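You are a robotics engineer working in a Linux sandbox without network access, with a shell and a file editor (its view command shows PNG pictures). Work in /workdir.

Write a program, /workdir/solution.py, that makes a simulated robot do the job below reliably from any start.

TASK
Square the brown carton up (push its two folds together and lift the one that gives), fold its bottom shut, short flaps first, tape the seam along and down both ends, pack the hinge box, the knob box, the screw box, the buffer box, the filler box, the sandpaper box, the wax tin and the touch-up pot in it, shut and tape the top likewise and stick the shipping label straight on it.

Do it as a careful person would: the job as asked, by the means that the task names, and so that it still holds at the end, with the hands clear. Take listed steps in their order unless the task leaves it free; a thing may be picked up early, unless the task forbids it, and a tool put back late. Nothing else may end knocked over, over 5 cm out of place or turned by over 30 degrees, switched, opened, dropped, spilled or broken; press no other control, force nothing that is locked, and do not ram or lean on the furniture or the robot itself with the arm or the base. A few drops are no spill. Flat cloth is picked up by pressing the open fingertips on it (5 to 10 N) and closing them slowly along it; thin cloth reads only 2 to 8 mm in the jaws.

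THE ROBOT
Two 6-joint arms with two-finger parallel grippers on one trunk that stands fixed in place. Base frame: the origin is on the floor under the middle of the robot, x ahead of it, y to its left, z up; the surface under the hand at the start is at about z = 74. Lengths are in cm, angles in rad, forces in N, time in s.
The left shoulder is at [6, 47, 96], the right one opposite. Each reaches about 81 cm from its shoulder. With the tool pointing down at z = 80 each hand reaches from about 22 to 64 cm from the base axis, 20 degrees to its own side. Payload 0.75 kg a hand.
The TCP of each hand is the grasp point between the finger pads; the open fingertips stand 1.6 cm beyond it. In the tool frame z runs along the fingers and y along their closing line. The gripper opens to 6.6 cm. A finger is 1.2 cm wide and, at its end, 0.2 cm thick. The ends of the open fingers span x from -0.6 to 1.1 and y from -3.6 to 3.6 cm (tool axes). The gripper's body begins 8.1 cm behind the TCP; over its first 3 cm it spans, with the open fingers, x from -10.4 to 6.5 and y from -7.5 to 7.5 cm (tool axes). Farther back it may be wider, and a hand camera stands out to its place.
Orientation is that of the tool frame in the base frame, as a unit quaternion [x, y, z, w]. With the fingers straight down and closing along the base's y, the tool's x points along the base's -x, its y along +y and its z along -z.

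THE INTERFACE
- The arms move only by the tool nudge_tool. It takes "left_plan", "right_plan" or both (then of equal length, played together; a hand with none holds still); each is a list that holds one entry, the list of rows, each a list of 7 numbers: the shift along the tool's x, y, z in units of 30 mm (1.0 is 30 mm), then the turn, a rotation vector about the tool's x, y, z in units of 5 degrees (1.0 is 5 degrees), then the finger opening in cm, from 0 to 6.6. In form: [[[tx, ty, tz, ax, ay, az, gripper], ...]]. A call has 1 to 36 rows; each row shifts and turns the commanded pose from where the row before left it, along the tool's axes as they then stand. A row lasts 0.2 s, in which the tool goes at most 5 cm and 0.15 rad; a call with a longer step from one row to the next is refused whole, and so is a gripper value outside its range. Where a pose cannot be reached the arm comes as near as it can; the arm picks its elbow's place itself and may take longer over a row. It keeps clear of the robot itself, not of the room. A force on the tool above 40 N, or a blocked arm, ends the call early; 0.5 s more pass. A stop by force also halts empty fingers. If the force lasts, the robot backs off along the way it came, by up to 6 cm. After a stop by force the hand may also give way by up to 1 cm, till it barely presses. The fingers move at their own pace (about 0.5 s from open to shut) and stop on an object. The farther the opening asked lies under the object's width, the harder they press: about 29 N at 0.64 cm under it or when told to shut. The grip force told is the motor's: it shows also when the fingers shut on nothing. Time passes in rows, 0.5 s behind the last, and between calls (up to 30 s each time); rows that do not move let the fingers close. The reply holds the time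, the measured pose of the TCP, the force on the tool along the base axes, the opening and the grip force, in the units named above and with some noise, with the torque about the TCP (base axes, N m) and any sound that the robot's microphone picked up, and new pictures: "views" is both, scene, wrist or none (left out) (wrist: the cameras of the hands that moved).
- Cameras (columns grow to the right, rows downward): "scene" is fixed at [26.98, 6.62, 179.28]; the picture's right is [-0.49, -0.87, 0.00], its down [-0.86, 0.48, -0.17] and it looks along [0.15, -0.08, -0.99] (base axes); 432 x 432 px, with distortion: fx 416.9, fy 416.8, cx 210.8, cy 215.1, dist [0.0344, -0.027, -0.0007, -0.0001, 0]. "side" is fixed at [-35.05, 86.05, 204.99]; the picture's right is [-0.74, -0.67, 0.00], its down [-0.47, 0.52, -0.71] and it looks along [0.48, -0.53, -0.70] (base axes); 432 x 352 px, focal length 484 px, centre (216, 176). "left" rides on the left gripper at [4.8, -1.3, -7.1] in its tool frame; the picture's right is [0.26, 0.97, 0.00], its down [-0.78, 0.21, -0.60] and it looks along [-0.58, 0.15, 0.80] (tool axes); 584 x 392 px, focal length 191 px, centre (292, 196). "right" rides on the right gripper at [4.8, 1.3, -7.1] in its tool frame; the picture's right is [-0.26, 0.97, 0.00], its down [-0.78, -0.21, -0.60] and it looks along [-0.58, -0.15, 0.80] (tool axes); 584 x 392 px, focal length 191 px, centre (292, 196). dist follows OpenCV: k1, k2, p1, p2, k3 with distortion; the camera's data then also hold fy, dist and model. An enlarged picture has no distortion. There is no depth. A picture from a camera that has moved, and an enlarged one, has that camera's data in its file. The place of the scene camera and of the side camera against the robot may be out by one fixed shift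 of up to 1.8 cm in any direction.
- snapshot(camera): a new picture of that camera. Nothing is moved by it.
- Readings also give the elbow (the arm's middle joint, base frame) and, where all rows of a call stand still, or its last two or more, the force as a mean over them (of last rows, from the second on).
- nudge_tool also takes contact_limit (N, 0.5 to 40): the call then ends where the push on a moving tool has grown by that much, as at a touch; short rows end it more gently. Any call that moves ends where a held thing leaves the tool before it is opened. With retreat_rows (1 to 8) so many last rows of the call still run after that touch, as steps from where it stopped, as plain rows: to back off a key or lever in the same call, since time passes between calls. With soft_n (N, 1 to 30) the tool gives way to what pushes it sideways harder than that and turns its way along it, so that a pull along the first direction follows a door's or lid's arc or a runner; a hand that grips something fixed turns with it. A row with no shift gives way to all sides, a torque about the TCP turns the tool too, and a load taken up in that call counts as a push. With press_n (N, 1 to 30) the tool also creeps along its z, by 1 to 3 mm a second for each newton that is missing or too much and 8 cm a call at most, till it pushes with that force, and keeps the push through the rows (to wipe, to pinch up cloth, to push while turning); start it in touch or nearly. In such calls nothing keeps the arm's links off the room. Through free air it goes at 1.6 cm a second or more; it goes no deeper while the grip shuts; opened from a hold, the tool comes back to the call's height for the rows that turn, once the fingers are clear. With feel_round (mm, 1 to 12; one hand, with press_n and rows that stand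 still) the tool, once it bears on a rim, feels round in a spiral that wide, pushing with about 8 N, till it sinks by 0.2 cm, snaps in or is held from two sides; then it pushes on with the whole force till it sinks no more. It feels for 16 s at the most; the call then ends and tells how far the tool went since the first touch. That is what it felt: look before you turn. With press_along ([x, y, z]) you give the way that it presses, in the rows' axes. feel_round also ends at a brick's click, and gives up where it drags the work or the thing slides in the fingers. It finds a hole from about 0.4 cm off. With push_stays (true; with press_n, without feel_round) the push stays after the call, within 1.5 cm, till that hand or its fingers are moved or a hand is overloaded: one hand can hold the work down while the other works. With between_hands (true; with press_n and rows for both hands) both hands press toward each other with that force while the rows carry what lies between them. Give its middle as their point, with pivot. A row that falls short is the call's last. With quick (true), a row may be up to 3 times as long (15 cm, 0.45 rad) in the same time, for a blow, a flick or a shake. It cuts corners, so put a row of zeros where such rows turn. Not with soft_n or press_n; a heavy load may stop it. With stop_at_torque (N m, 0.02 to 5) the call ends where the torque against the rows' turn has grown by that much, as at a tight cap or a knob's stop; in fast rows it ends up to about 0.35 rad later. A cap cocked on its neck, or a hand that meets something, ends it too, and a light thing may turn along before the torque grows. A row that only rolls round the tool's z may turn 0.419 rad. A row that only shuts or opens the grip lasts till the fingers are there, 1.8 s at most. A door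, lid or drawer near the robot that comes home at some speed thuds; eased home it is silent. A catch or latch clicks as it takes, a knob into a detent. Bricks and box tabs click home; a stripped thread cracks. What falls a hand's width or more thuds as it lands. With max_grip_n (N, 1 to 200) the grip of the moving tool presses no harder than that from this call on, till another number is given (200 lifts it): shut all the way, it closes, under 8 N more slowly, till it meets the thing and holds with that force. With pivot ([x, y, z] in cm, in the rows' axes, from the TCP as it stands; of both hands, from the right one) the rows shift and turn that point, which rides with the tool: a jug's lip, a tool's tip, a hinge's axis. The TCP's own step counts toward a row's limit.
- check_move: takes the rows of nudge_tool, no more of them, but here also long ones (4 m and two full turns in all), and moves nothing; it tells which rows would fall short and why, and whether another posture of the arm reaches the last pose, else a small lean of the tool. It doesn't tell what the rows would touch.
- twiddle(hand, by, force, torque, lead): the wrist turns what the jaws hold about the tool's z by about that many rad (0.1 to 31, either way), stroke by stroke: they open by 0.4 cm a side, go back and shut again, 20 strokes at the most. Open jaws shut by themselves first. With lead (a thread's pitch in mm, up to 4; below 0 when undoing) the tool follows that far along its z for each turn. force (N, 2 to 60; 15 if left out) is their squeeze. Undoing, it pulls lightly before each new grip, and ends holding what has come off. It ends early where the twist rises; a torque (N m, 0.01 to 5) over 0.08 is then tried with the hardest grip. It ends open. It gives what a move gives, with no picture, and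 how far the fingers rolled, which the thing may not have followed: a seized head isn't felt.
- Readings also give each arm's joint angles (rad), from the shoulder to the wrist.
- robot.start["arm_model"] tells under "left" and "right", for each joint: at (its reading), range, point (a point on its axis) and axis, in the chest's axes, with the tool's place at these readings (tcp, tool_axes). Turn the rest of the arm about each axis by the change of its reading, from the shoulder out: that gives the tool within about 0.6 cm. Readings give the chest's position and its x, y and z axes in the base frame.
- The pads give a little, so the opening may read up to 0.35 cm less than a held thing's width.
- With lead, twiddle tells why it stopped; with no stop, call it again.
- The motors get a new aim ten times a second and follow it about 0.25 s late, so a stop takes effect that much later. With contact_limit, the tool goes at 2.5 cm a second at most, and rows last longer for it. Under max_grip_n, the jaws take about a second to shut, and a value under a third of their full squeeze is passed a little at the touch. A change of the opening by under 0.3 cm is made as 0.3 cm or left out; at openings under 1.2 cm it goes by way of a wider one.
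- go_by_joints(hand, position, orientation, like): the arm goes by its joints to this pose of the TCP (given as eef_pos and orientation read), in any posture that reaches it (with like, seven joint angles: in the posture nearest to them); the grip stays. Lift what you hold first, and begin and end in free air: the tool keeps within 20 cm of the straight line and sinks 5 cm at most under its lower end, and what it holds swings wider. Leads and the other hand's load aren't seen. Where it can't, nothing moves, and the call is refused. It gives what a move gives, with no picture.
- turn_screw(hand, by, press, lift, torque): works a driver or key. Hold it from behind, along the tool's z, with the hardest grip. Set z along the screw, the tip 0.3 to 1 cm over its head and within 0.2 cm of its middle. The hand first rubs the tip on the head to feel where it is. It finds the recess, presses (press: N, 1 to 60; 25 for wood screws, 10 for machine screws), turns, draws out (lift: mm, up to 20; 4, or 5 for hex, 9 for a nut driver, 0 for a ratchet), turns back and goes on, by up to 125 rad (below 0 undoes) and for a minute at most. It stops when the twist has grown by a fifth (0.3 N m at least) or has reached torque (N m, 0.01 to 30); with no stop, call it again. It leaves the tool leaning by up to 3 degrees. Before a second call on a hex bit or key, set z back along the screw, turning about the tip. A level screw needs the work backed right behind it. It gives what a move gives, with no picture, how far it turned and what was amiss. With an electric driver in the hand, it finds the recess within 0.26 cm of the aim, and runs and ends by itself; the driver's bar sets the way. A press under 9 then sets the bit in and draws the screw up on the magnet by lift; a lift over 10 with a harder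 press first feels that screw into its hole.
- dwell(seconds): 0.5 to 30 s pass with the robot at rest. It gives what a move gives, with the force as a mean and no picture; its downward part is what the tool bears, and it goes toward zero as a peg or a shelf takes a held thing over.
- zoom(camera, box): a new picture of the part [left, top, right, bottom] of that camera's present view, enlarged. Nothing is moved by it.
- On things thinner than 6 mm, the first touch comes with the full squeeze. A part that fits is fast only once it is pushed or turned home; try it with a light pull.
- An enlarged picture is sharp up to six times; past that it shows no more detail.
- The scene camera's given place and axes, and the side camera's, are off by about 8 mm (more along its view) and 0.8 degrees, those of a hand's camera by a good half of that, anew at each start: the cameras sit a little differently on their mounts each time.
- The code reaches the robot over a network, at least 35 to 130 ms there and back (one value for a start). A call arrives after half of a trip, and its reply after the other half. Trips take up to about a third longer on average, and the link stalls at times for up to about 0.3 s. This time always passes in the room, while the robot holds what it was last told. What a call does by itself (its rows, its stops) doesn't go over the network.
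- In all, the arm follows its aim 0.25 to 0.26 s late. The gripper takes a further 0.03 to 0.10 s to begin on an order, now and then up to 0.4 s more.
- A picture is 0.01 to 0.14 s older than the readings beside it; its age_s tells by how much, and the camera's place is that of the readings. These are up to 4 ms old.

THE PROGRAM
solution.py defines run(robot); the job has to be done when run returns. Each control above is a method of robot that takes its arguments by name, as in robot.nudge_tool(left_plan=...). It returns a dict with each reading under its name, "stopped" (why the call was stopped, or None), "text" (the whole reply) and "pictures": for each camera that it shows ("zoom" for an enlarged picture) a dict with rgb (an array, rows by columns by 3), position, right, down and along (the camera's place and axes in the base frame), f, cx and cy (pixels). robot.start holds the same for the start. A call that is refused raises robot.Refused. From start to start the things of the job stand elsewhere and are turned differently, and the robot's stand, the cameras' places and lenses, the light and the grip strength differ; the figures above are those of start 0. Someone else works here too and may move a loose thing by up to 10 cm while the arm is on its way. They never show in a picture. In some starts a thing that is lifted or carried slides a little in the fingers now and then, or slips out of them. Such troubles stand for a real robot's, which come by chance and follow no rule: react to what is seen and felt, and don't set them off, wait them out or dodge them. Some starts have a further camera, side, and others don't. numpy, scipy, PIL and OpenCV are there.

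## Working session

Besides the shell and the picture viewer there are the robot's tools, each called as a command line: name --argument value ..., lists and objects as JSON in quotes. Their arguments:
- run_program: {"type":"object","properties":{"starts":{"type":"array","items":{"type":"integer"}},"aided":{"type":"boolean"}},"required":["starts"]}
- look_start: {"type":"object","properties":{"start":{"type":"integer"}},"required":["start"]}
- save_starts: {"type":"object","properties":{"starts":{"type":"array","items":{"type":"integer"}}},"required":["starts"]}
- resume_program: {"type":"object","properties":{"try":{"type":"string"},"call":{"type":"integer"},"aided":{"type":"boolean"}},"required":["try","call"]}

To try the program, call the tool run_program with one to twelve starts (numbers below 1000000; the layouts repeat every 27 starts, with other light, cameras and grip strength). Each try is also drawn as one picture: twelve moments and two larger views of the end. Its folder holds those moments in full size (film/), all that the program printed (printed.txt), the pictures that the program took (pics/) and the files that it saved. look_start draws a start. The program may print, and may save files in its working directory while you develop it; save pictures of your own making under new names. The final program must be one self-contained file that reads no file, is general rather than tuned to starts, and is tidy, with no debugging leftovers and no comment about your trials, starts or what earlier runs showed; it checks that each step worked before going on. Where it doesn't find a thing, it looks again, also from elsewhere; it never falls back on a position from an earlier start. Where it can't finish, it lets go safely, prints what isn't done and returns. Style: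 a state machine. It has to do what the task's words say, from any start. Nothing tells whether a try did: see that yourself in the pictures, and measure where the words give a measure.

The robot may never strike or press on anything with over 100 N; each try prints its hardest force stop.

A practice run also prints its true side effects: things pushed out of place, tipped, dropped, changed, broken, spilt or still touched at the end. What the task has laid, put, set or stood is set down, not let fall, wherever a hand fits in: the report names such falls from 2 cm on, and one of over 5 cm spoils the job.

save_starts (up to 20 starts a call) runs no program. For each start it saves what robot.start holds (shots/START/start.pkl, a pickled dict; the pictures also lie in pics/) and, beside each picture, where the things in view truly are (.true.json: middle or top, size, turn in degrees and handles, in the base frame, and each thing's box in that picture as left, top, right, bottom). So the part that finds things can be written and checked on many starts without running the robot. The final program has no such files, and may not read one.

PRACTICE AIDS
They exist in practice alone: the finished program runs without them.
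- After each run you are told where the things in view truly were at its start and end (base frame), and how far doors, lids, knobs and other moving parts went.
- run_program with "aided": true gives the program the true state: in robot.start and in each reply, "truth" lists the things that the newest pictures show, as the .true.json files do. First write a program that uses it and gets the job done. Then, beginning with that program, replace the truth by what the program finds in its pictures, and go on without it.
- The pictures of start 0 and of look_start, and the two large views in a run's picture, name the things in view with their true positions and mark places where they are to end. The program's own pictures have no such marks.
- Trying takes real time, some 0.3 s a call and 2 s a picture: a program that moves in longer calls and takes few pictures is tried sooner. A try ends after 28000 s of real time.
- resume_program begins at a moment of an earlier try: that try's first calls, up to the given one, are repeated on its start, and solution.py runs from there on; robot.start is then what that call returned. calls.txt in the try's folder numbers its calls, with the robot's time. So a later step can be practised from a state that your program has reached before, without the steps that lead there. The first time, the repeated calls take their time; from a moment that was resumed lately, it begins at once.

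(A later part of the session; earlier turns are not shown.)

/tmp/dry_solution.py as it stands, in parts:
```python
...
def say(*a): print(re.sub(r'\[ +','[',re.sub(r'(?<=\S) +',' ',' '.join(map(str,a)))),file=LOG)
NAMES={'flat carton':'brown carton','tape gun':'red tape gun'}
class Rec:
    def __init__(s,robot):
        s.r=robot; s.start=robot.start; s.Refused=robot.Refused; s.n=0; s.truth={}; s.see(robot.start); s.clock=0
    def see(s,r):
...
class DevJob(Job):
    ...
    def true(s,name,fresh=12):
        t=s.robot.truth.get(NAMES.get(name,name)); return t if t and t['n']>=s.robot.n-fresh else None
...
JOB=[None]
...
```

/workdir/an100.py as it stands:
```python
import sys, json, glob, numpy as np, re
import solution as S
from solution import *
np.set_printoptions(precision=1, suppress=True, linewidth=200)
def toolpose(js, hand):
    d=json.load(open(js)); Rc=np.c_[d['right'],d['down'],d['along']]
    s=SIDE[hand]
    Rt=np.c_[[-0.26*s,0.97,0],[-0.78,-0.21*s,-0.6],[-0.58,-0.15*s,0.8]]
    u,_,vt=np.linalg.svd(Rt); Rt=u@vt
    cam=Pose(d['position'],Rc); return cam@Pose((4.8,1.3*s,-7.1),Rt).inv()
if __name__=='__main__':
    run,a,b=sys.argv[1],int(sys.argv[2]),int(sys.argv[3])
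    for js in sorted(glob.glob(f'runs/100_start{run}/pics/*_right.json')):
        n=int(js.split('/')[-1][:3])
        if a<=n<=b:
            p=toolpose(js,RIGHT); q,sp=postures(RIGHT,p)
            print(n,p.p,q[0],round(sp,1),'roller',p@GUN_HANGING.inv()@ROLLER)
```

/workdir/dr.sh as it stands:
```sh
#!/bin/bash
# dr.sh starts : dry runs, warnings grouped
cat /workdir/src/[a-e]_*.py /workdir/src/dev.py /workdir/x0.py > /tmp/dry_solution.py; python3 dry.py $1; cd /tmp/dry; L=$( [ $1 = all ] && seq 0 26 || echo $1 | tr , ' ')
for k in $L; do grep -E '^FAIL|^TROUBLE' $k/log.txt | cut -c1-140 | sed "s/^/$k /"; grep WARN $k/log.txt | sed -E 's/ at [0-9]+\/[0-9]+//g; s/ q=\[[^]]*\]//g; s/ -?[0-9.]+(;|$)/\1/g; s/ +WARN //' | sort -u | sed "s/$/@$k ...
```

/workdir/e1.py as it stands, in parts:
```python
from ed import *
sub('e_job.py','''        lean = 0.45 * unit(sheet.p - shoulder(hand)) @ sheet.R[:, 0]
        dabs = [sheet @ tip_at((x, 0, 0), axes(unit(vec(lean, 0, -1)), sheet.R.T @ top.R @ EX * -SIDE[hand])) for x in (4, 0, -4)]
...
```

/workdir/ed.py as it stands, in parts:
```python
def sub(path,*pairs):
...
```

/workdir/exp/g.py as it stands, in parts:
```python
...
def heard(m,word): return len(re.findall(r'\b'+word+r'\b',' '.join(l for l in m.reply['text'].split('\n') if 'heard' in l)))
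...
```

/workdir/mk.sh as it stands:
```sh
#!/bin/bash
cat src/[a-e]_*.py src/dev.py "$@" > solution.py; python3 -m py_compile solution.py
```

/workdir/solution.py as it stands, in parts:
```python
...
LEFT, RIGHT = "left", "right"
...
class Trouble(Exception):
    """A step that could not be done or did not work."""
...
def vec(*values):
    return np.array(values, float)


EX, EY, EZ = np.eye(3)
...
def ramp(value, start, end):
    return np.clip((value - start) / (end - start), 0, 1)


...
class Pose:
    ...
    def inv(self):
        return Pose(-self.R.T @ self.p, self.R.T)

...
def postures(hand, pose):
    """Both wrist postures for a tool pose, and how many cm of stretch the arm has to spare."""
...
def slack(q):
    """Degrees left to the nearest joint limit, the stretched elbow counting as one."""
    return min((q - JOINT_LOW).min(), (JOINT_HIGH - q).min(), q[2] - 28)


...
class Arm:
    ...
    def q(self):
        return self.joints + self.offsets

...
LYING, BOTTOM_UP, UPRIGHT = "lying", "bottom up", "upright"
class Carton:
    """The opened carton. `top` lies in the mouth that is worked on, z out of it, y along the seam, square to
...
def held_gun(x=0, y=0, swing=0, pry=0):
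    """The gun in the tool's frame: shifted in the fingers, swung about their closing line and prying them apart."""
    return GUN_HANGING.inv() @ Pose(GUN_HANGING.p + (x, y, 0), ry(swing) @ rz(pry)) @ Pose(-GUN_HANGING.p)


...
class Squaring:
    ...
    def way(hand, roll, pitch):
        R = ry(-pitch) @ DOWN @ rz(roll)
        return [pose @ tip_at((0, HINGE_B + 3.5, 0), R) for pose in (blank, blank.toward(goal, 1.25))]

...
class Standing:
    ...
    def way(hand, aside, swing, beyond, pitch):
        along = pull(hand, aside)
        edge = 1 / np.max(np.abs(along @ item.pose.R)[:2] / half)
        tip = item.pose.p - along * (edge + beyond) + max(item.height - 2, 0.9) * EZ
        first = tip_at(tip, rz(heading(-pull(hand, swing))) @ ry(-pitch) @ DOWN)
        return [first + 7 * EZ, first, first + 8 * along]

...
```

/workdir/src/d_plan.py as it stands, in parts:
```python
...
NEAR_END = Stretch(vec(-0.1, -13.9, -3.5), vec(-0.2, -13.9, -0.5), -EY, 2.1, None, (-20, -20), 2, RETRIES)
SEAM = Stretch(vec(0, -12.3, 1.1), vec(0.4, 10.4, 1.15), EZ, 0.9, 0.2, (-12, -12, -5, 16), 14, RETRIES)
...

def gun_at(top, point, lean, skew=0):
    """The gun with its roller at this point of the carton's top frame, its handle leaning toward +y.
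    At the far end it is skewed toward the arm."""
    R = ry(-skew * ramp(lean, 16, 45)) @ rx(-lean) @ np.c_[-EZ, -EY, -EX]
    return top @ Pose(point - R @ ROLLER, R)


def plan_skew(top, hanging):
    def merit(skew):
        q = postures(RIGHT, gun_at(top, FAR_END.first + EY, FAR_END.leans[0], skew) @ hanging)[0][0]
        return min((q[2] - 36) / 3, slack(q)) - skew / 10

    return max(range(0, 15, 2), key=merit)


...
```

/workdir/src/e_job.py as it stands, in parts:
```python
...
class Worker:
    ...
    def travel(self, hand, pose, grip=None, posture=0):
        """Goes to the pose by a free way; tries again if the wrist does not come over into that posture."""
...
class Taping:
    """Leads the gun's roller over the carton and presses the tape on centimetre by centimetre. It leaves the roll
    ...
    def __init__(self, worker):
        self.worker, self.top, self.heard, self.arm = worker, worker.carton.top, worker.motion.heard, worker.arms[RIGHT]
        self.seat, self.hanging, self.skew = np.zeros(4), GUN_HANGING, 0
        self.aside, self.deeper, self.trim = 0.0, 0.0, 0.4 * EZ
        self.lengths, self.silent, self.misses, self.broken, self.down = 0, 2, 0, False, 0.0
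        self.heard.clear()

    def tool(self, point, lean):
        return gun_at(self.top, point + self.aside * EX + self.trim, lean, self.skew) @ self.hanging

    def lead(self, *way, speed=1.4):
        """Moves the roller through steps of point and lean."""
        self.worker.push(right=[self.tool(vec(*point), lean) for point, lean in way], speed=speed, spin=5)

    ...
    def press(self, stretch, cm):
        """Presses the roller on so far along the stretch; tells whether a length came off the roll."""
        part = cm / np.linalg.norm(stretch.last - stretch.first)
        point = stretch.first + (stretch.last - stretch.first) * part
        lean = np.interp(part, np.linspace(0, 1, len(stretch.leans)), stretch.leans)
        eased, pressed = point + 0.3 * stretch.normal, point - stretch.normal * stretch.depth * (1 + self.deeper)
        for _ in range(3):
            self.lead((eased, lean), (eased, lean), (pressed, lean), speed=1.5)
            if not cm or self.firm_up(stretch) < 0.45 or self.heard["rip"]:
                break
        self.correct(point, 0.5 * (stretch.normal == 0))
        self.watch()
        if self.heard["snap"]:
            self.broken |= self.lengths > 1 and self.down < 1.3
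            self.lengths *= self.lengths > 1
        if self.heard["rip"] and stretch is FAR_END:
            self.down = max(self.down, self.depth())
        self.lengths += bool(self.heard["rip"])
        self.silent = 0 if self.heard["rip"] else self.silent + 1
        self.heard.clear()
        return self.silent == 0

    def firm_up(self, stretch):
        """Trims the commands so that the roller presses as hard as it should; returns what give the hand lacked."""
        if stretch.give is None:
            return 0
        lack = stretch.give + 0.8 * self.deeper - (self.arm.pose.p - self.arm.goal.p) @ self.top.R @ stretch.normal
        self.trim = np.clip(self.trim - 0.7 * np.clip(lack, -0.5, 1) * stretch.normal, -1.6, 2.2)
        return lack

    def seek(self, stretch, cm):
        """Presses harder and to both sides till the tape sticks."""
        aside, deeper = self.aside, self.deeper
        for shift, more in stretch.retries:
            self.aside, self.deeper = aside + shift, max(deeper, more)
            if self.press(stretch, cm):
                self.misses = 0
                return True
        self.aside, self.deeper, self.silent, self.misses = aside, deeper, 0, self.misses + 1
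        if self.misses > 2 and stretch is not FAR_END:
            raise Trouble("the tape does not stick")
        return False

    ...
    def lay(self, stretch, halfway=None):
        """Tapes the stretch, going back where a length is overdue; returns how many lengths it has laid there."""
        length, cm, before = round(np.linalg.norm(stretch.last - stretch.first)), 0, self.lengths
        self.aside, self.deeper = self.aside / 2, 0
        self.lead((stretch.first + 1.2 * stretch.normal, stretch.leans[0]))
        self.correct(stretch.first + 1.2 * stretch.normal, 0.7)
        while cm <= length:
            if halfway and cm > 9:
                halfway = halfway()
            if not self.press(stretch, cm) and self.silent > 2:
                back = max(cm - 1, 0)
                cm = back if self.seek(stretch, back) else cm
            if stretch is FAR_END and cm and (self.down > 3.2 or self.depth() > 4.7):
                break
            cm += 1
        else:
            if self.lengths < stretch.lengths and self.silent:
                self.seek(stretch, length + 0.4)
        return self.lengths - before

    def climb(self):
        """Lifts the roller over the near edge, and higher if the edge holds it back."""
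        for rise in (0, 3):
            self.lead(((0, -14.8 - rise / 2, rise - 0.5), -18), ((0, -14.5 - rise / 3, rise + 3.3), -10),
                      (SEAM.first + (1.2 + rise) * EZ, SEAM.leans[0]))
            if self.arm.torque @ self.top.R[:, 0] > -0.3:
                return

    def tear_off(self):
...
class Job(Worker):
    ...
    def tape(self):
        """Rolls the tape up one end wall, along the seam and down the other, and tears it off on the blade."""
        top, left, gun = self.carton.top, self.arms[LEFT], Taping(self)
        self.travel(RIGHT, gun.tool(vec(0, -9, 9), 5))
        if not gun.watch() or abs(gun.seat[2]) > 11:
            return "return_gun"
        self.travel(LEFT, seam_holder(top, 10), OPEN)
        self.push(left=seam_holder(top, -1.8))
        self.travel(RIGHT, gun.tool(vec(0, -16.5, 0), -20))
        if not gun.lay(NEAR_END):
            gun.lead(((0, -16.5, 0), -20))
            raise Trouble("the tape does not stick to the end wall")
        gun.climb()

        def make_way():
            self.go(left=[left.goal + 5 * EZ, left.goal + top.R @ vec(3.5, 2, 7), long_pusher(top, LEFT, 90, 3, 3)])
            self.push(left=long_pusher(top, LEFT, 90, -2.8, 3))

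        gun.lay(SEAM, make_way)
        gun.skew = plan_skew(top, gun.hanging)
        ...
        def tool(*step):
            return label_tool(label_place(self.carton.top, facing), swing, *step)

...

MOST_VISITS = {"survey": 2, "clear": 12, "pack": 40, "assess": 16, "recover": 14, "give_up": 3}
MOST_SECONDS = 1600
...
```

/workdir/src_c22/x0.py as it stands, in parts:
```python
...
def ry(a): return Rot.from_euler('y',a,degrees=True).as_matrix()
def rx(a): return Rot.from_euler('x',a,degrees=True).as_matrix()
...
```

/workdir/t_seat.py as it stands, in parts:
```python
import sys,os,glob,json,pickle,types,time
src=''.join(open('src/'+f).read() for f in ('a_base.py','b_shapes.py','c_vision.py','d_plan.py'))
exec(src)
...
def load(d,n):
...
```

View /workdir/runs/100_start1006/film/08_625s.png

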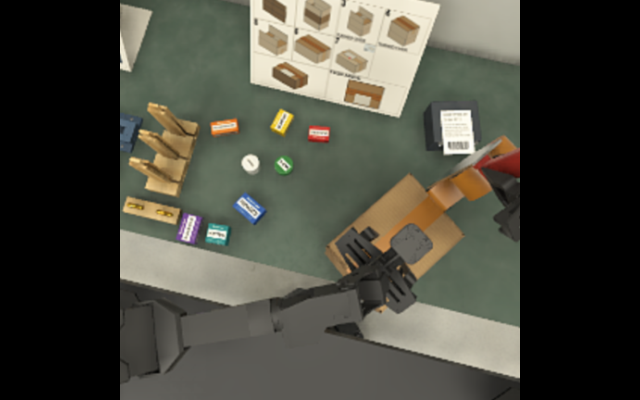

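```bash
cd /workdir; cp -r src src_c23; cp solution.py solution_run100.py; cat > e24.py <<'EOF'
from ed import sub
sub('d_plan.py','''def gun_at(top, point, lean, skew=0):
    """The gun with its roller at this point of the carton's top frame, its handle leaning toward +y.
    At the far end it is skewed toward the arm."""
    R = ry(-skew * ramp(lean, 16, 45)) @ rx(-lean) @ np.c_[-EZ, -EY, -EX]
''','''def gun_at(top, point, lean, skew):
    """The gun with its roller at this point of the carton's top frame, its handle leaning toward +y
    and skewed toward the arm."""
    R = ry(-skew) @ rx(-lean) @ np.c_[-EZ, -EY, -EX]
''','''def plan_skew(top, hanging):
''','''def plan_skew(top, hanging):
    """The skew that suits the arm best at the far end."""
''')
sub('e_job.py','''        return gun_at(self.top, point + self.aside * EX + self.trim, lean, self.skew) @ self.hanging
''','''        """The tool's pose for the roller at this point, skewed so far that the elbow stays bent."""
        for skew in np.arange(self.skew * ramp(lean, 16, 45), 19):
            pose = gun_at(self.top, point + self.aside * EX + self.trim, lean, skew) @ self.hanging
            if postures(RIGHT, pose)[0][0][2] - max(self.arm.offsets[2], 0) > 47:
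                break
        return pose
''','''            if not cm or self.firm_up(stretch) < 0.45 or self.heard["rip"]:
''','''            if not cm or self.snagged(stretch, cm) or self.firm_up(stretch) < 0.45 or self.heard["rip"]:
''','''    def firm_up(self, stretch):
''','''    def snagged(self, stretch, cm):
        """Whether the roller has stayed behind at the near edge, as the torque on the hand tells."""
        return stretch is SEAM and 0 < cm < 8 and self.arm.torque @ self.top.R[:, 0] < -0.45

    def firm_up(self, stretch):
''','''            if not self.press(stretch, cm) and self.silent > 2:
                back = max(cm - 1, 0)
''','''            self.press(stretch, cm)
            if self.snagged(stretch, cm):
                self.climb_again(cm)
                continue
            if self.silent > 2:
                back = max(cm - 1, 0)
''','''    def climb(self):
        """Lifts the roller over the near edge, and higher if the edge holds it back."""
        for rise in (0, 3):
            self.lead(((0, -14.8 - rise / 2, rise - 0.5), -18), ((0, -14.5 - rise / 3, rise + 3.3), -10),
                      (SEAM.first + (1.2 + rise) * EZ, SEAM.leans[0]))
            if self.arm.torque @ self.top.R[:, 0] > -0.3:
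                return
''','''    def climb(self, cm=0):
        """Lifts the roller over the near edge, and higher if the edge holds it back."""
        for rise in (0, 3):
            self.lead(((0, -14.8 - rise / 2, rise - 0.5), -18), ((0, -14.5 - rise / 3, rise + 3.3), -10),
                      (SEAM.first + vec(0, cm, 1.2 + rise), SEAM.leans[0]))
            if self.arm.torque @ self.top.R[:, 0] > -0.3:
                return

    def climb_again(self, cm):
        """Takes the carton to stand a little farther on, as the roller has missed its edge."""
        self.snags += 1
        if self.snags > 3:
            raise Trouble("the roller does not get over the edge")
        self.top, self.trim, self.silent = self.top @ Pose(0.8 * EY), np.maximum(self.trim, (-2.2, -2.2, 0.8)), 0
        self.climb(cm)
''','''        self.lengths, self.silent, self.misses, self.broken, self.down = 0, 2, 0, False, 0.0
''','''        self.lengths, self.silent, self.misses, self.snags, self.broken, self.down = 0, 2, 0, 0, False, 0.0
''','''        self.travel(RIGHT, gun.tool(vec(0, -16.5, 0), -20))
        if not gun.lay(NEAR_END):
            gun.lead(((0, -16.5, 0), -20))
''','''        self.travel(RIGHT, gun.tool(vec(0, -16.5, 0), -17))
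        if not gun.lay(NEAR_END):
            gun.lead(((0, -16.5, 0), -17))
''','''MOST_VISITS = {"survey": 2, "clear": 12, "pack": 40, "assess": 16, "recover": 14, "give_up": 3}''',
'''MOST_VISITS = {"survey": 2, "clear": 12, "fetch_gun": 14, "tape": 12, "pack": 40, "assess": 16, "recover": 14, "give_up": 3}''')
EOF
python e24.py; cat src/[a-e]_*.py > solution.py; cat > an103.py <<'EOF'
from an100 import *
for x,y,yaw in ((35.8,-9,56),(38.3,-9,56),(39.9,-9,58),(36,-8,48),(35,0.3,55)):
  for swing in (0,-8,8):
    top=Carton(BOTTOM_UP,x,y,yaw,0,90,90,90,90).top
    t=Taping.__new__(Taping); t.top=top; t.aside=0; t.trim=1.0*EZ; t.hanging=held_gun(0,0,swing).inv(); t.skew=plan_skew(top,t.hanging)
    class A: offsets=np.zeros(6)
    t.arm=A; out=[]
    for pt,lean in (((0,-9,9),5),((0,-16.5,0),-17),((0,-15.1,-3.5),-20),((0,-14.2,-.5),-20),((0,-14.8,-.5),-18),((0,-14.5,3.3),-10),((0,-12.3,1.4),-12),((0.4,10.4,1.2),16),((0.2,11.5,2.8),22),((0.4,14.8,2.5),50),((0.6,13.5,0.4),66),((0.6,13.5,-3.6),66),((0,16,4),20)):
        p=t.tool(vec(*pt),lean); q=postures(RIGHT,p)[0][0]
        g=top.inv()@p@t.hanging.inv(); out.append('%.0f/%.0f/s%.0f'%(q[2],np.degrees(np.arcsin(-g.R[2,2])),slack(q)))
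    print(x,y,yaw,swing,' '.join(out))
EOF
python an103.py; sed -n 60,200p src/dev.py | grep -n -i "tap\|STOP\|def run\|UNTIL" ; cat src/x0.py; ls *.py | head -50
```

```text
35.8 -9 56 0 57/0/s29 52/0/s24 61/0/s33 57/0/s29 57/0/s29 55/0/s27 63/0/s35 79/0/s33 73/0/s27 56/-0/s9 57/0/s6 61/0/s6 65/0/s23
35.8 -9 56 -8 69/-0/s41 64/-0/s36 72/0/s44 68/0/s40 68/-0/s40 67/0/s39 74/0/s46 88/-0/s33 83/-0/s27 68/0/s9 69/0/s6 72/0/s6 76/0/s22
35.8 -9 56 8 49/2/s21 48/4/s20 48/0/s20 48/2/s20 48/2/s20 49/3/s21 51/0/s23 69/-0/s34 65/1/s27 53/6/s8 50/6/s5 55/6/s5 54/1/s23
38.3 -9 56 0 50/0/s22 47/3/s19 50/0/s22 48/1/s20 48/1/s20 50/2/s22 54/0/s26 77/0/s37 72/0/s31 57/-0/s12 59/0/s8 63/0/s8 64/0/s26
38.3 -9 56 -8 63/-0/s35 54/-0/s26 63/0/s35 59/0/s31 59/-0/s31 58/0/s30 66/0/s38 86/-0/s37 81/-0/s31 69/0/s12 71/0/s8 74/0/s8 75/0/s26
38.3 -9 56 8 47/4/s19 49/9/s21 49/5/s21 49/7/s21 50/7/s22 50/7/s22 48/3/s20 67/-0/s37 64/2/s30 58/8/s10 55/8/s7 60/8/s7 54/1/s26
39.9 -9 58 0 49/2/s21 49/9/s21 49/5/s21 47/6/s19 48/6/s20 49/6/s21 49/2/s21 78/0/s39 73/0/s33 63/-0/s13 66/0/s9 70/0/s9 66/0/s28
39.9 -9 58 -8 57/-0/s29 48/3/s20 51/0/s23 49/1/s21 50/1/s22 50/1/s22 57/0/s29 87/-0/s40 83/-0/s33 74/0/s13 77/0/s9 80/0/s9 77/0/s28
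39.9 -9 58 8 49/7/s21 48/14/s20 47/10/s19 48/12/s20 49/12/s21 49/11/s21 48/7/s20 67/-0/s39 65/1/s33 61/6/s11 61/6/s8 65/6/s8 56/1/s28
36 -8 48 0 60/0/s32 67/0/s39 75/0/s47 71/0/s43 71/0/s43 66/0/s38 73/0/s45 68/0/s32 65/3/s26 52/14/s8 44/18/s6 48/18/s6 52/2/s23
36 -8 48 -8 72/-0/s44 77/-0/s49 84/0/s55 80/0/s52 80/-0/s52 76/0/s48 83/0/s55 78/-0/s32 76/3/s25 64/14/s7 55/14/s6 58/14/s6 64/2/s22
36 -8 48 8 49/1/s21 55/-0/s27 65/0/s37 60/0/s32 60/0/s32 54/-0/s26 62/0/s34 56/-0/s28 50/2/s22 44/18/s7 11/18/s-17 27/18/s-1 48/6/s20
35 0.3 55 0 49/4/s21 50/2/s22 54/0/s26 49/0/s21 49/0/s21 49/2/s21 52/0/s24 50/1/s22 47/4/s19 38/18/s5 11/18/s-17 11/18/s-17 47/8/s18
35 0.3 55 -8 52/-0/s24 58/-0/s30 66/0/s38 62/0/s34 62/-0/s34 58/0/s30 65/0/s37 61/-0/s29 59/3/s23 47/14/s6 38/18/s4 42/18/s4 47/3/s19
35 0.3 55 8 47/8/s19 49/7/s21 48/3/s20 48/5/s20 48/5/s20 50/7/s22 49/4/s21 47/5/s19 47/9/s19 11/18/s-17 11/18/s-17 11/18/s-17 47/13/s17
18:            if a.load is not None: t+=' G%.0f'%s.reply[h+'_gripper_force']+(' T%s'%np.round(s.reply[h+'_wrist_torque'],2))*(s.job.state=='tape')
19:        extra=[l for l in s.reply['text'].split('\n') if not re.match(r'(left|right)_(eef_pos|orientation|force|wrist_torque|opening|gripper_force|joint angles|elbow|mean force):|chest|clock|stops so|(left|right) joints allow',l)]
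95:_press=Taping.press
101:        t=j.true('tape gun',0); c=j.true('brown carton',400)
106:    say('  TAPE','NSF'[[stretch is x for x in(NEAR_END,SEAM,FAR_END)].index(True)],'%g'%cm,'%.1f'%s.aside,'%.2f'%s.deeper,'RIP' if r else '-',s.lengths,snap or '.',o or '.','trim',s.trim,'seat',s.seat,'m%.2f'%j.held[1],'est',s.roller(held_gun(*s.seat))); return r
107:Taping.press=press
115:        g=T.get('red tape gun'); s.gun.pose=on_table(*g['centre'][:2],g['yaw']) if g else on_table(max(K.p[0],40)+5,K.p[1]-41+min(0,5-heading(K.R[:,0]))*.2,10)
135:        a=np.r_[0:31:5]; s.push(left=list(map(plan.stop,a)),right=list(map(plan.lead,a))); return True
import numpy as np, pickle, time
from scipy.spatial.transform import Rotation as Rot
np.set_printoptions(precision=2,suppress=True,linewidth=200)
def V(*a): return np.array(a,float)
def unit(v): return np.asarray(v,float)/np.linalg.norm(v)
def frame(z,x):
    z=unit(z); x=unit(np.asarray(x,float)-z*np.dot(x,z)); return np.c_[x,np.cross(z,x),z]
DOWN=frame([0,0,-1],[-1,0,0])
def rz(a): return Rot.from_euler('z',a,degrees=True).as_matrix()
def ry(a): return Rot.from_euler('y',a,degrees=True).as_matrix()
def rx(a): return Rot.from_euler('x',a,degrees=True).as_matrix()
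class Bot:
    def __init__(s,robot):
        s.r=robot; s.log=[]; s.last=robot.start; s.cmd={}; s.g={}
        for h in('left','right'):
            s.cmd[h]=s.pose(h); s.g[h]=min(6.6,robot.start[h+'_opening'])
    def pose(s,h): return np.array(s.last[h+'_eef_pos']),Rot.from_quat(s.last[h+'_orientation']).as_matrix()
    def go(s,h,p,R,g=None,step=4,**kw):
        p0,R0=s.cmd[h]; p=np.array(p,float)
        if g is not None: s.g[h]=g
        rv=Rot.from_matrix(R0.T@R).as_rotvec()
        n=int(max(1,np.ceil(np.linalg.norm(p-p0)/step),np.ceil(np.linalg.norm(rv)/0.14)))
        rows=[];Rc=R0
        for i in range(n):
            rows.append([*(Rc.T@(p-p0)/n/3),*(np.degrees(rv)/n/5),s.g[h]]); Rc=Rc@Rot.from_rotvec(rv/n).as_matrix()
        t=time.time()
        s.last=s.r.nudge_tool(**{h+'_plan':[[list(map(float,r)) for r in rows]]},**kw)
        s.cmd[h]=(p,R); q,Q=s.pose(h)
        s.log.append(dict(h=h,cmd=(p,R),r={k:v for k,v in s.last.items() if k!='pictures'})); pickle.dump(s.log,open('log.pkl','wb'))
        if 0: print(h,'cmd',p,'err',q-p,np.degrees(Rot.from_matrix(Q@R.T).as_rotvec()),'F',s.last[h+'_force'],s.last['stopped'],s.last['clock'],round(time.time()-t,2))
        return s.last
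an100.py
an101.py
an102.py
an103.py
an_f.py
an_t.py
ba.py
cal.py
dry.py
e1.py
e2.py
e24.py
e3.py
ed.py
far_tab.py
geo.py
h1.py
lag.py
lag2.py
lag3.py
lay.py
lg.py
p1.py
rect.py
res.py
solution.py
solution_run100.py
t2.py
t3.py
t4.py
t5.py
t_a.py
t_buf.py
t_cal.py
t_far.py
t_gun.py
t_hold.py
t_hold2.py
t_hold3.py
t_hold4.py
t_hold5.py
t_hold6.py
t_hold7.py
t_pin.py
t_reach.py
t_rect.py
t_seat.py
t_seat2.py
t_seat3.py
t_seat4.py
```

```bash
cd /workdir; sed -n 95,107p src/dev.py | cut -c1-220; sed -n '/^def run/,$p' src/dev.py | cut -c1-220; tail -15 runs/099_start128/solution.py | cut -c1-200; for r in runs/09[89]_*; do echo -n "$(basename $r | cut -d_ -f2 | cut -c6-):$(grep -m1 -i -o 'work.*' $r/log.txt | cut -c1-40); "; done
```

```text
        yaw=t['yaw']+90*(thing.name in('flat carton','shipping label'))
        return '%s %.0f'%(np.round(thing.pose.p[:2]-t['centre'][:2],1),wrap(thing.yaw-yaw,90 if 'knob' in thing.name else 180)*(not getattr(thing,'round',0)))
    def carton_truth(s,c):
        t=s.true('brown carton')
        if not t: return '?'
        T={k[13:]:v['now'] for k,v in s.robot.truth.items() if 'now' in v and v['n']>=s.robot.n-12}
        w=[f(T[k]) for k,f in(('right wall',float),('left wall',float),('back wall',lambda v:180-v)) if k in T]
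        front=c.panels()[2]; mid=(front[0]+front[1])/2; mid=mid-c.top.R[:,2]*HIGH
        if c.stance==UPRIGHT: mid=c.top@vec(WIDE,0,-HIGH)
        m='top' if c.stance==UPRIGHT else 'bottom'; order=('back','front') if c.stance==UPRIGHT else ('front','back')
        return 'err %s yaw %.0f tilt %s wall %s/%.0f flaps %s / %s'%(np.round(mid-t['centre'],1),wrap(c.values[2]-t['yaw']-90,180),t['tilt'],w[:1],90-c.shear,[T.get('%s %s flap'%(k,m)) for k in('right','left',*order)],np
    def keep(s,tag,views,*more):
        with open('views.pkl','ab') as f:
def run(robot):
    job=JOB[0]=(DryJob if DRY else DevJob)(robot); job.state='survey'
    k=int(re.search(r'start(\d+)',os.getcwd()).group(1)) if not DRY else 0
    job.number=k
    if k in RESUME and not DRY: job.restore(*RESUME[k])
    visits=Counter()
    try:
        while job.state not in('done',STOP_AT) and job.robot.clock<CUT:
            visits[job.state]+=1
            if visits[job.state]>min(MOST_VISITS.get(job.state,8),PATIENCE if job.state=='recover' else 99):
                job.state='done' if job.state=='give_up' else 'give_up'; continue
            job.save(); say('STATE',job.state,job.robot.n,'t %.0f'%job.robot.clock)
            try: job.state=getattr(job,job.state)()
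            except (Trouble,robot.Refused) as e:
                say('TROUBLE',job.state,job.robot.n,e,[f.lineno for f in traceback.extract_tb(e.__traceback__)[1:3]])
                if DRY: raise
                job.robot.snapshot(camera='scene'); job.state=job.state if job.state=='give_up' else 'recover'
    except Exception as e:
        say('FAIL',job.state,job.robot.n,repr(e),'' if isinstance(e,Trouble) else traceback.format_exc())
    if not DRY: job.robot.snapshot(camera='scene')
    say('END',job.state,job.robot.n,'t %.0f'%job.robot.clock,job.undone)
PATIENCE=3
CUT=1250
SABOTAGE={}
            except (Trouble,robot.Refused) as e:
                say('TROUBLE',job.state,job.robot.n,e,[f.lineno for f in traceback.extract_tb(e.__traceback__)[1:3]])
                if DRY: raise
                job.robot.snapshot(camera='scene'); job.state=job.state if job.state=='give_up' else 'recover'
    except Exception as e:
        say('FAIL',job.state,job.robot.n,repr(e),'' if isinstance(e,Trouble) else traceback.format_exc())
    if not DRY: job.robot.snapshot(camera='scene')
    say('END',job.state,job.robot.n,'t %.0f'%job.robot.clock,job.undone)
PATIENCE=3
CUT=1250
SABOTAGE={}
TRUE_ROLLER=True
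STOP_AT="turn_over"
CUT=450
PATIENCE=2
327:; 330:; 331:; 332:; 335:; 338:; 339:; 340:; 343:; 346:; 348:; 350:; 128:; 148:; 165:; 170:; 305:; 317:; 327:; 331:; 332:; 340:; 348:; 350:; 
```

```bash
cd /workdir; python - <<'EOF'
import json,glob
out={}
for d in glob.glob('shots/*'):
    k=int(d.split('/')[1])
    for f in glob.glob(d+'/pics/*.true.json'):
        for t in json.load(open(f))['things']:
            if t['name']=='middle rail': out[k%27]=t['centre'][:2] if 'centre' in t else t
print(sorted(out.items()))
EOF
cat > x24.py <<'EOF'
TRUE_ROLLER=True
STOP_AT="turn_over"
CUT=470
PATIENCE=2
_climb=Taping.climb
def climb(s,cm=0):
    n=JOB[0].number
    if not cm and n>=2000 and not getattr(JOB[0],'shifted',0):
        JOB[0].shifted=1; s.top=s.top@Pose(-(1.4+0.4*(n%3))*EY); say('  SHIFTED')
    say('  CLIMB',cm,'offsets',s.arm.offsets)
    return _climb(s,cm)
Taping.climb=climb
_lead=Taping.lead
def lead(s,*way,**o):
    g=s.top.inv()@s.tool(vec(*way[-1][0]),way[-1][1])@s.hanging.inv()
    try: _lead(s,*way,**o)
    finally:
        k=np.degrees(np.arcsin(-g.R[2,2]))
        if k>0.5 or s.arm.joints[2]<47: say('   skew %.0f elbow %.0f'%(k,s.arm.joints[2]))
Taping.lead=lead
EOF
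./mk.sh x24.py; (timeout 100 ./dr.sh 7,16 | grep -v stow: | tail -12 | cut -c1-200); ./mk.sh x24.py; tail -22 solution.py | head -4
```

```text
[(0, [45.5, 32.5]), (1, [45.5, 42.5]), (4, [45.5, 32.5]), (5, [45.5, 32.5]), (6, [50.5, 47.5]), (13, [45.5, 32.5]), (15, [50.5, 47.5]), (16, [45.5, 52.5]), (17, [45.5, 32.5]), (18, [45.5, 32.5]), (21, [45.5, 37.5]), (23, [45.5, 47.5]), (24, [45.5, 47.5]), (25, [45.5, 52.5])]
approach:1660 right/tape gun: 16
drag:2037 left/buffer box: 7
drag:2039 left/buffer box: 7
fetch_gun:2305 right/tape gun: 16
shove:2508 right/carton: 16
shove:2509 right/carton: 16
take_label:2495 right/shipping label: 7
CUT=1250
SABOTAGE={}
TRUE_ROLLER=True
STOP_AT="turn_over"
```

run_program --starts '[1006,1015,1005,1014,1033,1032,2000,2001,2002,2025,2006,2011]' --aided true

```text
start 1006: the program ran to its end; ended at 23 s after 9 calls; force stops 0; side effects: none; picture: runs/101_start1006/film.png
truly, at the start (base frame, cm): brown carton middle [42.2, 0.3, 74.2], turned -74.0 degrees; hinge box middle [41.8, 24.3, 75.8], turned -117.0 degrees; brown carton inside top [38.0, -0.9, 82.8], turned -74.0 degrees; knob box middle [33.5, 30.2, 76.0], turned -86.0 degrees; screw box middle [66.4, 22.1, 75.4], turned -13.0 degrees; buffer box middle [65.8, 11.8, 75.1], turned 99.0 degrees; filler box middle [61.5, 36.7, 75.1], turned -67.0 degrees; sandpaper box middle [33.3, 37.8, 75.2], turned 0.0 degrees; wax tin middle [55.0, 18.7, 75.3], turned 57.0 degrees; touch-up pot middle [53.1, 27.0, 76.0], turned 51.0 degrees; shipping label middle [72.2, -22.4, 81.5], turned -75.0 degrees; end rail middle [44.0, 47.5, 84.3], turned -90.0 degrees; middle rail middle [50.5, 47.5, 84.3], turned -90.0 degrees; end rail middle [57.0, 47.5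, 84.3], turned -90.0 degrees; brown carton front bottom flap middle [33.2, -2.3, 74.2], turned to 0.0 degrees (shut 90.0, open 0.0); brown carton left bottom flap middle [32.6, 1.2, 74.9], turned to 0.0 degrees (shut 90.0, open 0.0)
truly, at the end (base frame, cm): hinge box middle [41.8, 24.3, 75.8], turned -117.0 degrees; brown carton inside top [38.0, -0.9, 82.8], turned -74.0 degrees; knob box middle [33.5, 30.2, 76.0], turned -86.0 degrees; screw box middle [66.4, 22.1, 75.4], turned -13.0 degrees; buffer box middle [65.8, 11.8, 75.1], turned 99.0 degrees; filler box middle [61.5, 36.7, 75.1], turned -67.0 degrees; sandpaper box middle [33.3, 37.8, 75.2], turned 0.0 degrees; wax tin middle [55.0, 18.7, 75.3], turned 57.0 degrees; touch-up pot middle [53.1, 27.0, 76.0], turned 51.0 degrees; shipping label middle [72.2, -22.4, 81.5], turned -75.0 degrees; brown carton back bottom flap middle [37.9, -18.6, 75.2], turned to 0.0 degrees (shut 90.0, open 0.0); brown carton back wall middle [46.9, -16.0, 75.2], turned to 178.0 degrees (shut 90.0, open 0.0); brown carton left wall middle [41.3, 3.7, 74.9], turned to 2.0 degrees (shut 90.0, open 0.0); brown carton right bottom flap middle [39.3, -21.9, 74.5], turned to -0.0 degrees (shut 90.0, open 0.0); brown carton left bottom flap middle [32.6, 1.2, 74.9], turned to 0.0 degrees (shut 90.0, open 0.0); brown carton front bottom flap middle [33.2, -2.3, 74.2], turned to 0.0 degrees (shut 90.0, open 0.0)
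truly, parts that move: brown carton front bottom flap turns from 90 (shut) to 0 (open) degrees: 0 at the start, 0 to 0 on the way, 0 at the end; brown carton left bottom flap turns from 90 (shut) to 0 (open) degrees: 0 at the start, 0 to 0 on the way, 0 at the end; brown carton back bottom flap turns from 90 (shut) to 0 (open) degrees: 0 at the start, 0 to 0 on the way, 0 at the end; brown carton right bottom flap turns from 90 (shut) to 0 (open) degrees: -0 at the start, -0 to -0 on the way, -0 at the end; brown carton left wall turns from 90 (shut) to 0 (open) degrees: 2 at the start, 2 to 2 on the way, 2 at the end; brown carton back wall turns from 90 (shut) to 0 (open) degrees: 178 at the start, 178 to 178 on the way, 178 at the end; brown carton right wall turns from 90 (shut) to 0 (open) degrees: 2 at the start, 2 to 2 on the way, 2 at the end; brown carton left top flap turns from 90 (shut) to 0 (open) degrees: 0 at the start, 0 to 0 on the way, 0 at the end

start 1015: the program ran to its end; ended at 24 s after 9 calls; force stops 0; side effects: none; picture: runs/101_start1015/film.png
truly, at the start (base frame, cm): brown carton middle [41.0, 6.5, 74.2], turned -90.0 degrees; hinge box middle [37.0, 22.6, 75.8], turned 178.0 degrees; brown carton inside top [36.5, 6.5, 82.8], turned -90.0 degrees; knob box middle [37.1, 32.0, 76.0], turned 6.0 degrees; screw box middle [62.1, 19.1, 75.4], turned -79.0 degrees; buffer box middle [48.1, 25.7, 75.1], turned -146.0 degrees; filler box middle [59.9, 10.2, 75.1], turned 68.0 degrees; sandpaper box middle [44.3, 43.3, 75.2], turned -147.0 degrees; wax tin middle [61.0, 30.0, 75.3], turned -62.0 degrees; touch-up pot middle [58.3, 44.8, 76.0], turned 82.0 degrees; shipping label middle [65.5, -18.0, 81.5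], turned -90.0 degrees; end rail middle [39.0, 52.5, 84.3], turned -90.0 degrees; middle rail middle [45.5, 52.5, 84.3], turned -90.0 degrees; brown carton back bottom flap middle [31.6, -10.5, 75.2], turned to 0.0 degrees (shut 90.0, open 0.0); brown carton front bottom flap middle [31.6, 6.5, 74.2], turned to 0.0 degrees (shut 90.0, open 0.0); brown carton left bottom flap middle [32.0, 10.0, 74.9], turned to 0.0 degrees (shut 90.0, open 0.0)
truly, at the end (base frame, cm): hinge box middle [37.0, 22.6, 75.8], turned 178.0 degrees; brown carton inside top [36.5, 6.5, 82.8], turned -90.0 degrees; knob box middle [37.1, 32.0, 76.0], turned 6.0 degrees; screw box middle [62.1, 19.1, 75.4], turned -79.0 degrees; buffer box middle [48.1, 25.7, 75.1], turned -146.0 degrees; filler box middle [59.9, 10.2, 75.1], turned 68.0 degrees; sandpaper box middle [44.3, 43.3, 75.2], turned -147.0 degrees; wax tin middle [61.0, 30.0, 75.3], turned -62.0 degrees; touch-up pot middle [58.3, 44.8, 76.0], turned 82.0 degrees; shipping label middle [65.5, -18.0, 81.5], turned -90.0 degrees; brown carton back wall middle [41.0, -10.5, 75.2], turned to 178.0 degrees (shut 90.0, open 0.0); brown carton left wall middle [41.0, 10.0, 74.9], turned to 2.0 degrees (shut 90.0, open 0.0); brown carton back bottom flap middle [31.6, -10.5, 75.2], turned to 0.0 degrees (shut 90.0, open 0.0); brown carton left bottom flap middle [32.0, 10.0, 74.9], turned to 0.0 degrees (shut 90.0, open 0.0); brown carton right wall middle [41.0, -14.0, 74.5], turned to 2.0 degrees (shut 90.0, open 0.0); brown carton right bottom flap middle [32.0, -14.0, 74.5], turned to -0.0 degrees (shut 90.0, open 0.0)
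truly, parts that move: brown carton back bottom flap turns from 90 (shut) to 0 (open) degrees: 0 at the start, 0 to 0 on the way, 0 at the end; brown carton front bottom flap turns from 90 (shut) to 0 (open) degrees: 0 at the start, 0 to 0 on the way, 0 at the end; brown carton left bottom flap turns from 90 (shut) to 0 (open) degrees: 0 at the start, 0 to 0 on the way, 0 at the end; brown carton right bottom flap turns from 90 (shut) to 0 (open) degrees: -0 at the start, -0 to -0 on the way, -0 at the end; brown carton left wall turns from 90 (shut) to 0 (open) degrees: 2 at the start, 2 to 2 on the way, 2 at the end; brown carton back wall turns from 90 (shut) to 0 (open) degrees: 178 at the start, 178 to 178 on the way, 178 at the end; brown carton left top flap turns from 90 (shut) to 0 (open) degrees: 0 at the start, 0 to 0 on the way, 0 at the end; brown carton front top flap turns from 90 (shut) to 0 (open) degrees: 0 at the start, 0 to 0 on the way, 0 at the end

start 1005: the program ran to its end; ended at 24 s after 9 calls; force stops 0; side effects: none; picture: runs/101_start1005/film.png
truly, at the start (base frame, cm): brown carton middle [46.0, 1.5, 74.2], turned -90.0 degrees; hinge box middle [34.3, 21.9, 75.8], turned -177.0 degrees; brown carton inside top [41.5, 1.5, 82.8], turned -90.0 degrees; knob box middle [33.3, 35.2, 76.0], turned 141.0 degrees; screw box middle [52.7, 19.1, 75.4], turned -60.0 degrees; buffer box middle [43.7, 30.4, 75.1], turned 155.0 degrees; filler box middle [63.8, 11.6, 75.1], turned -111.0 degrees; sandpaper box middle [53.5, 37.5, 75.2], turned 166.0 degrees; wax tin middle [42.2, 18.2, 75.3], turned 173.0 degrees; touch-up pot middle [68.2, 30.5, 76.0], turned 52.0 degrees; shipping label middle [70.5, -23.0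, 81.5], turned -90.0 degrees; brown carton back bottom flap middle [36.6, -15.5, 75.2], turned to 0.0 degrees (shut 90.0, open 0.0); brown carton front bottom flap middle [36.6, 1.5, 74.2], turned to 0.0 degrees (shut 90.0, open 0.0); brown carton back wall middle [46.0, -15.5, 75.2], turned to 178.0 degrees (shut 90.0, open 0.0); brown carton left bottom flap middle [37.0, 5.0, 74.9], turned to 0.0 degrees (shut 90.0, open 0.0); brown carton left wall middle [46.0, 5.0, 74.9], turned to 2.0 degrees (shut 90.0, open 0.0)
truly, at the end (base frame, cm): brown carton middle [46.0, 1.5, 74.2], turned -90.0 degrees; hinge box middle [34.3, 21.9, 75.8], turned -177.0 degrees; brown carton inside top [41.5, 1.5, 82.8], turned -90.0 degrees; knob box middle [33.3, 35.2, 76.0], turned 141.0 degrees; screw box middle [52.7, 19.1, 75.4], turned -60.0 degrees; buffer box middle [43.7, 30.4, 75.1], turned 155.0 degrees; filler box middle [63.8, 11.6, 75.1], turned -111.0 degrees; sandpaper box middle [53.5, 37.5, 75.2], turned 166.0 degrees; wax tin middle [42.2, 18.2, 75.3], turned 173.0 degrees; touch-up pot middle [68.2, 30.5, 76.0], turned 52.0 degrees; shipping label middle [70.5, -23.0, 81.5], turned -90.0 degrees; brown carton back bottom flap middle [36.6, -15.5, 75.2], turned to 0.0 degrees (shut 90.0, open 0.0); brown carton left bottom flap middle [37.0, 5.0, 74.9], turned to 0.0 degrees (shut 90.0, open 0.0); brown carton back wall middle [46.0, -15.5, 75.2], turned to 178.0 degrees (shut 90.0, open 0.0); brown carton left wall middle [46.0, 5.0, 74.9], turned to 2.0 degrees (shut 90.0, open 0.0); brown carton front bottom flap middle [36.6, 1.5, 74.2], turned to 0.0 degrees (shut 90.0, open 0.0)
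truly, parts that move: brown carton back bottom flap turns from 90 (shut) to 0 (open) degrees: 0 at the start, 0 to 0 on the way, 0 at the end; brown carton front bottom flap turns from 90 (shut) to 0 (open) degrees: 0 at the start, 0 to 0 on the way, 0 at the end; brown carton back wall turns from 90 (shut) to 0 (open) degrees: 178 at the start, 178 to 178 on the way, 178 at the end; brown carton left bottom flap turns from 90 (shut) to 0 (open) degrees: 0 at the start, 0 to 0 on the way, 0 at the end; brown carton left wall turns from 90 (shut) to 0 (open) degrees: 2 at the start, 2 to 2 on the way, 2 at the end; brown carton right wall turns from 90 (shut) to 0 (open) degrees: 2 at the start, 2 to 2 on the way, 2 at the end; brown carton back top flap turns from 90 (shut) to 0 (open) degrees: 0 at the start, 0 to 0 on the way, 0 at the end; brown carton left top flap turns from 90 (shut) to 0 (open) degrees: 0 at the start, 0 to 0 on the way, 0 at the end

start 1014: the program ran to its end; ended at 23 s after 9 calls; force stops 0; side effects: none; picture: runs/101_start1014/film.png
truly, at the start (base frame, cm): brown carton middle [46.0, 1.5, 74.2], turned -90.0 degrees; hinge box middle [32.9, 19.0, 75.8], turned 73.0 degrees; brown carton inside top [41.5, 1.5, 82.8], turned -90.0 degrees; knob box middle [32.4, 32.3, 76.0], turned 118.0 degrees; screw box middle [66.3, 12.0, 75.4], turned 46.0 degrees; buffer box middle [46.3, 35.9, 75.1], turned 18.0 degrees; filler box middle [53.5, 21.5, 75.1], turned -87.0 degrees; sandpaper box middle [54.4, 37.0, 75.2], turned 88.0 degrees; wax tin middle [44.5, 26.7, 75.3], turned -158.0 degrees; touch-up pot middle [65.8, 36.7, 76.0], turned 157.0 degrees; shipping label middle [70.5, -23.0, 81.5], turned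 -90.0 degrees; brown carton left bottom flap middle [37.0, 5.0, 74.9], turned to 0.0 degrees (shut 90.0, open 0.0); end rail middle [44.0, 47.5, 84.3], turned -90.0 degrees; pin hinge middle [35.5, 44.7, 76.0], turned -90.0 degrees; brown carton left wall middle [46.0, 5.0, 74.9], turned to 2.0 degrees (shut 90.0, open 0.0); brown carton front bottom flap middle [36.6, 1.5, 74.2], turned to 0.0 degrees (shut 90.0, open 0.0)
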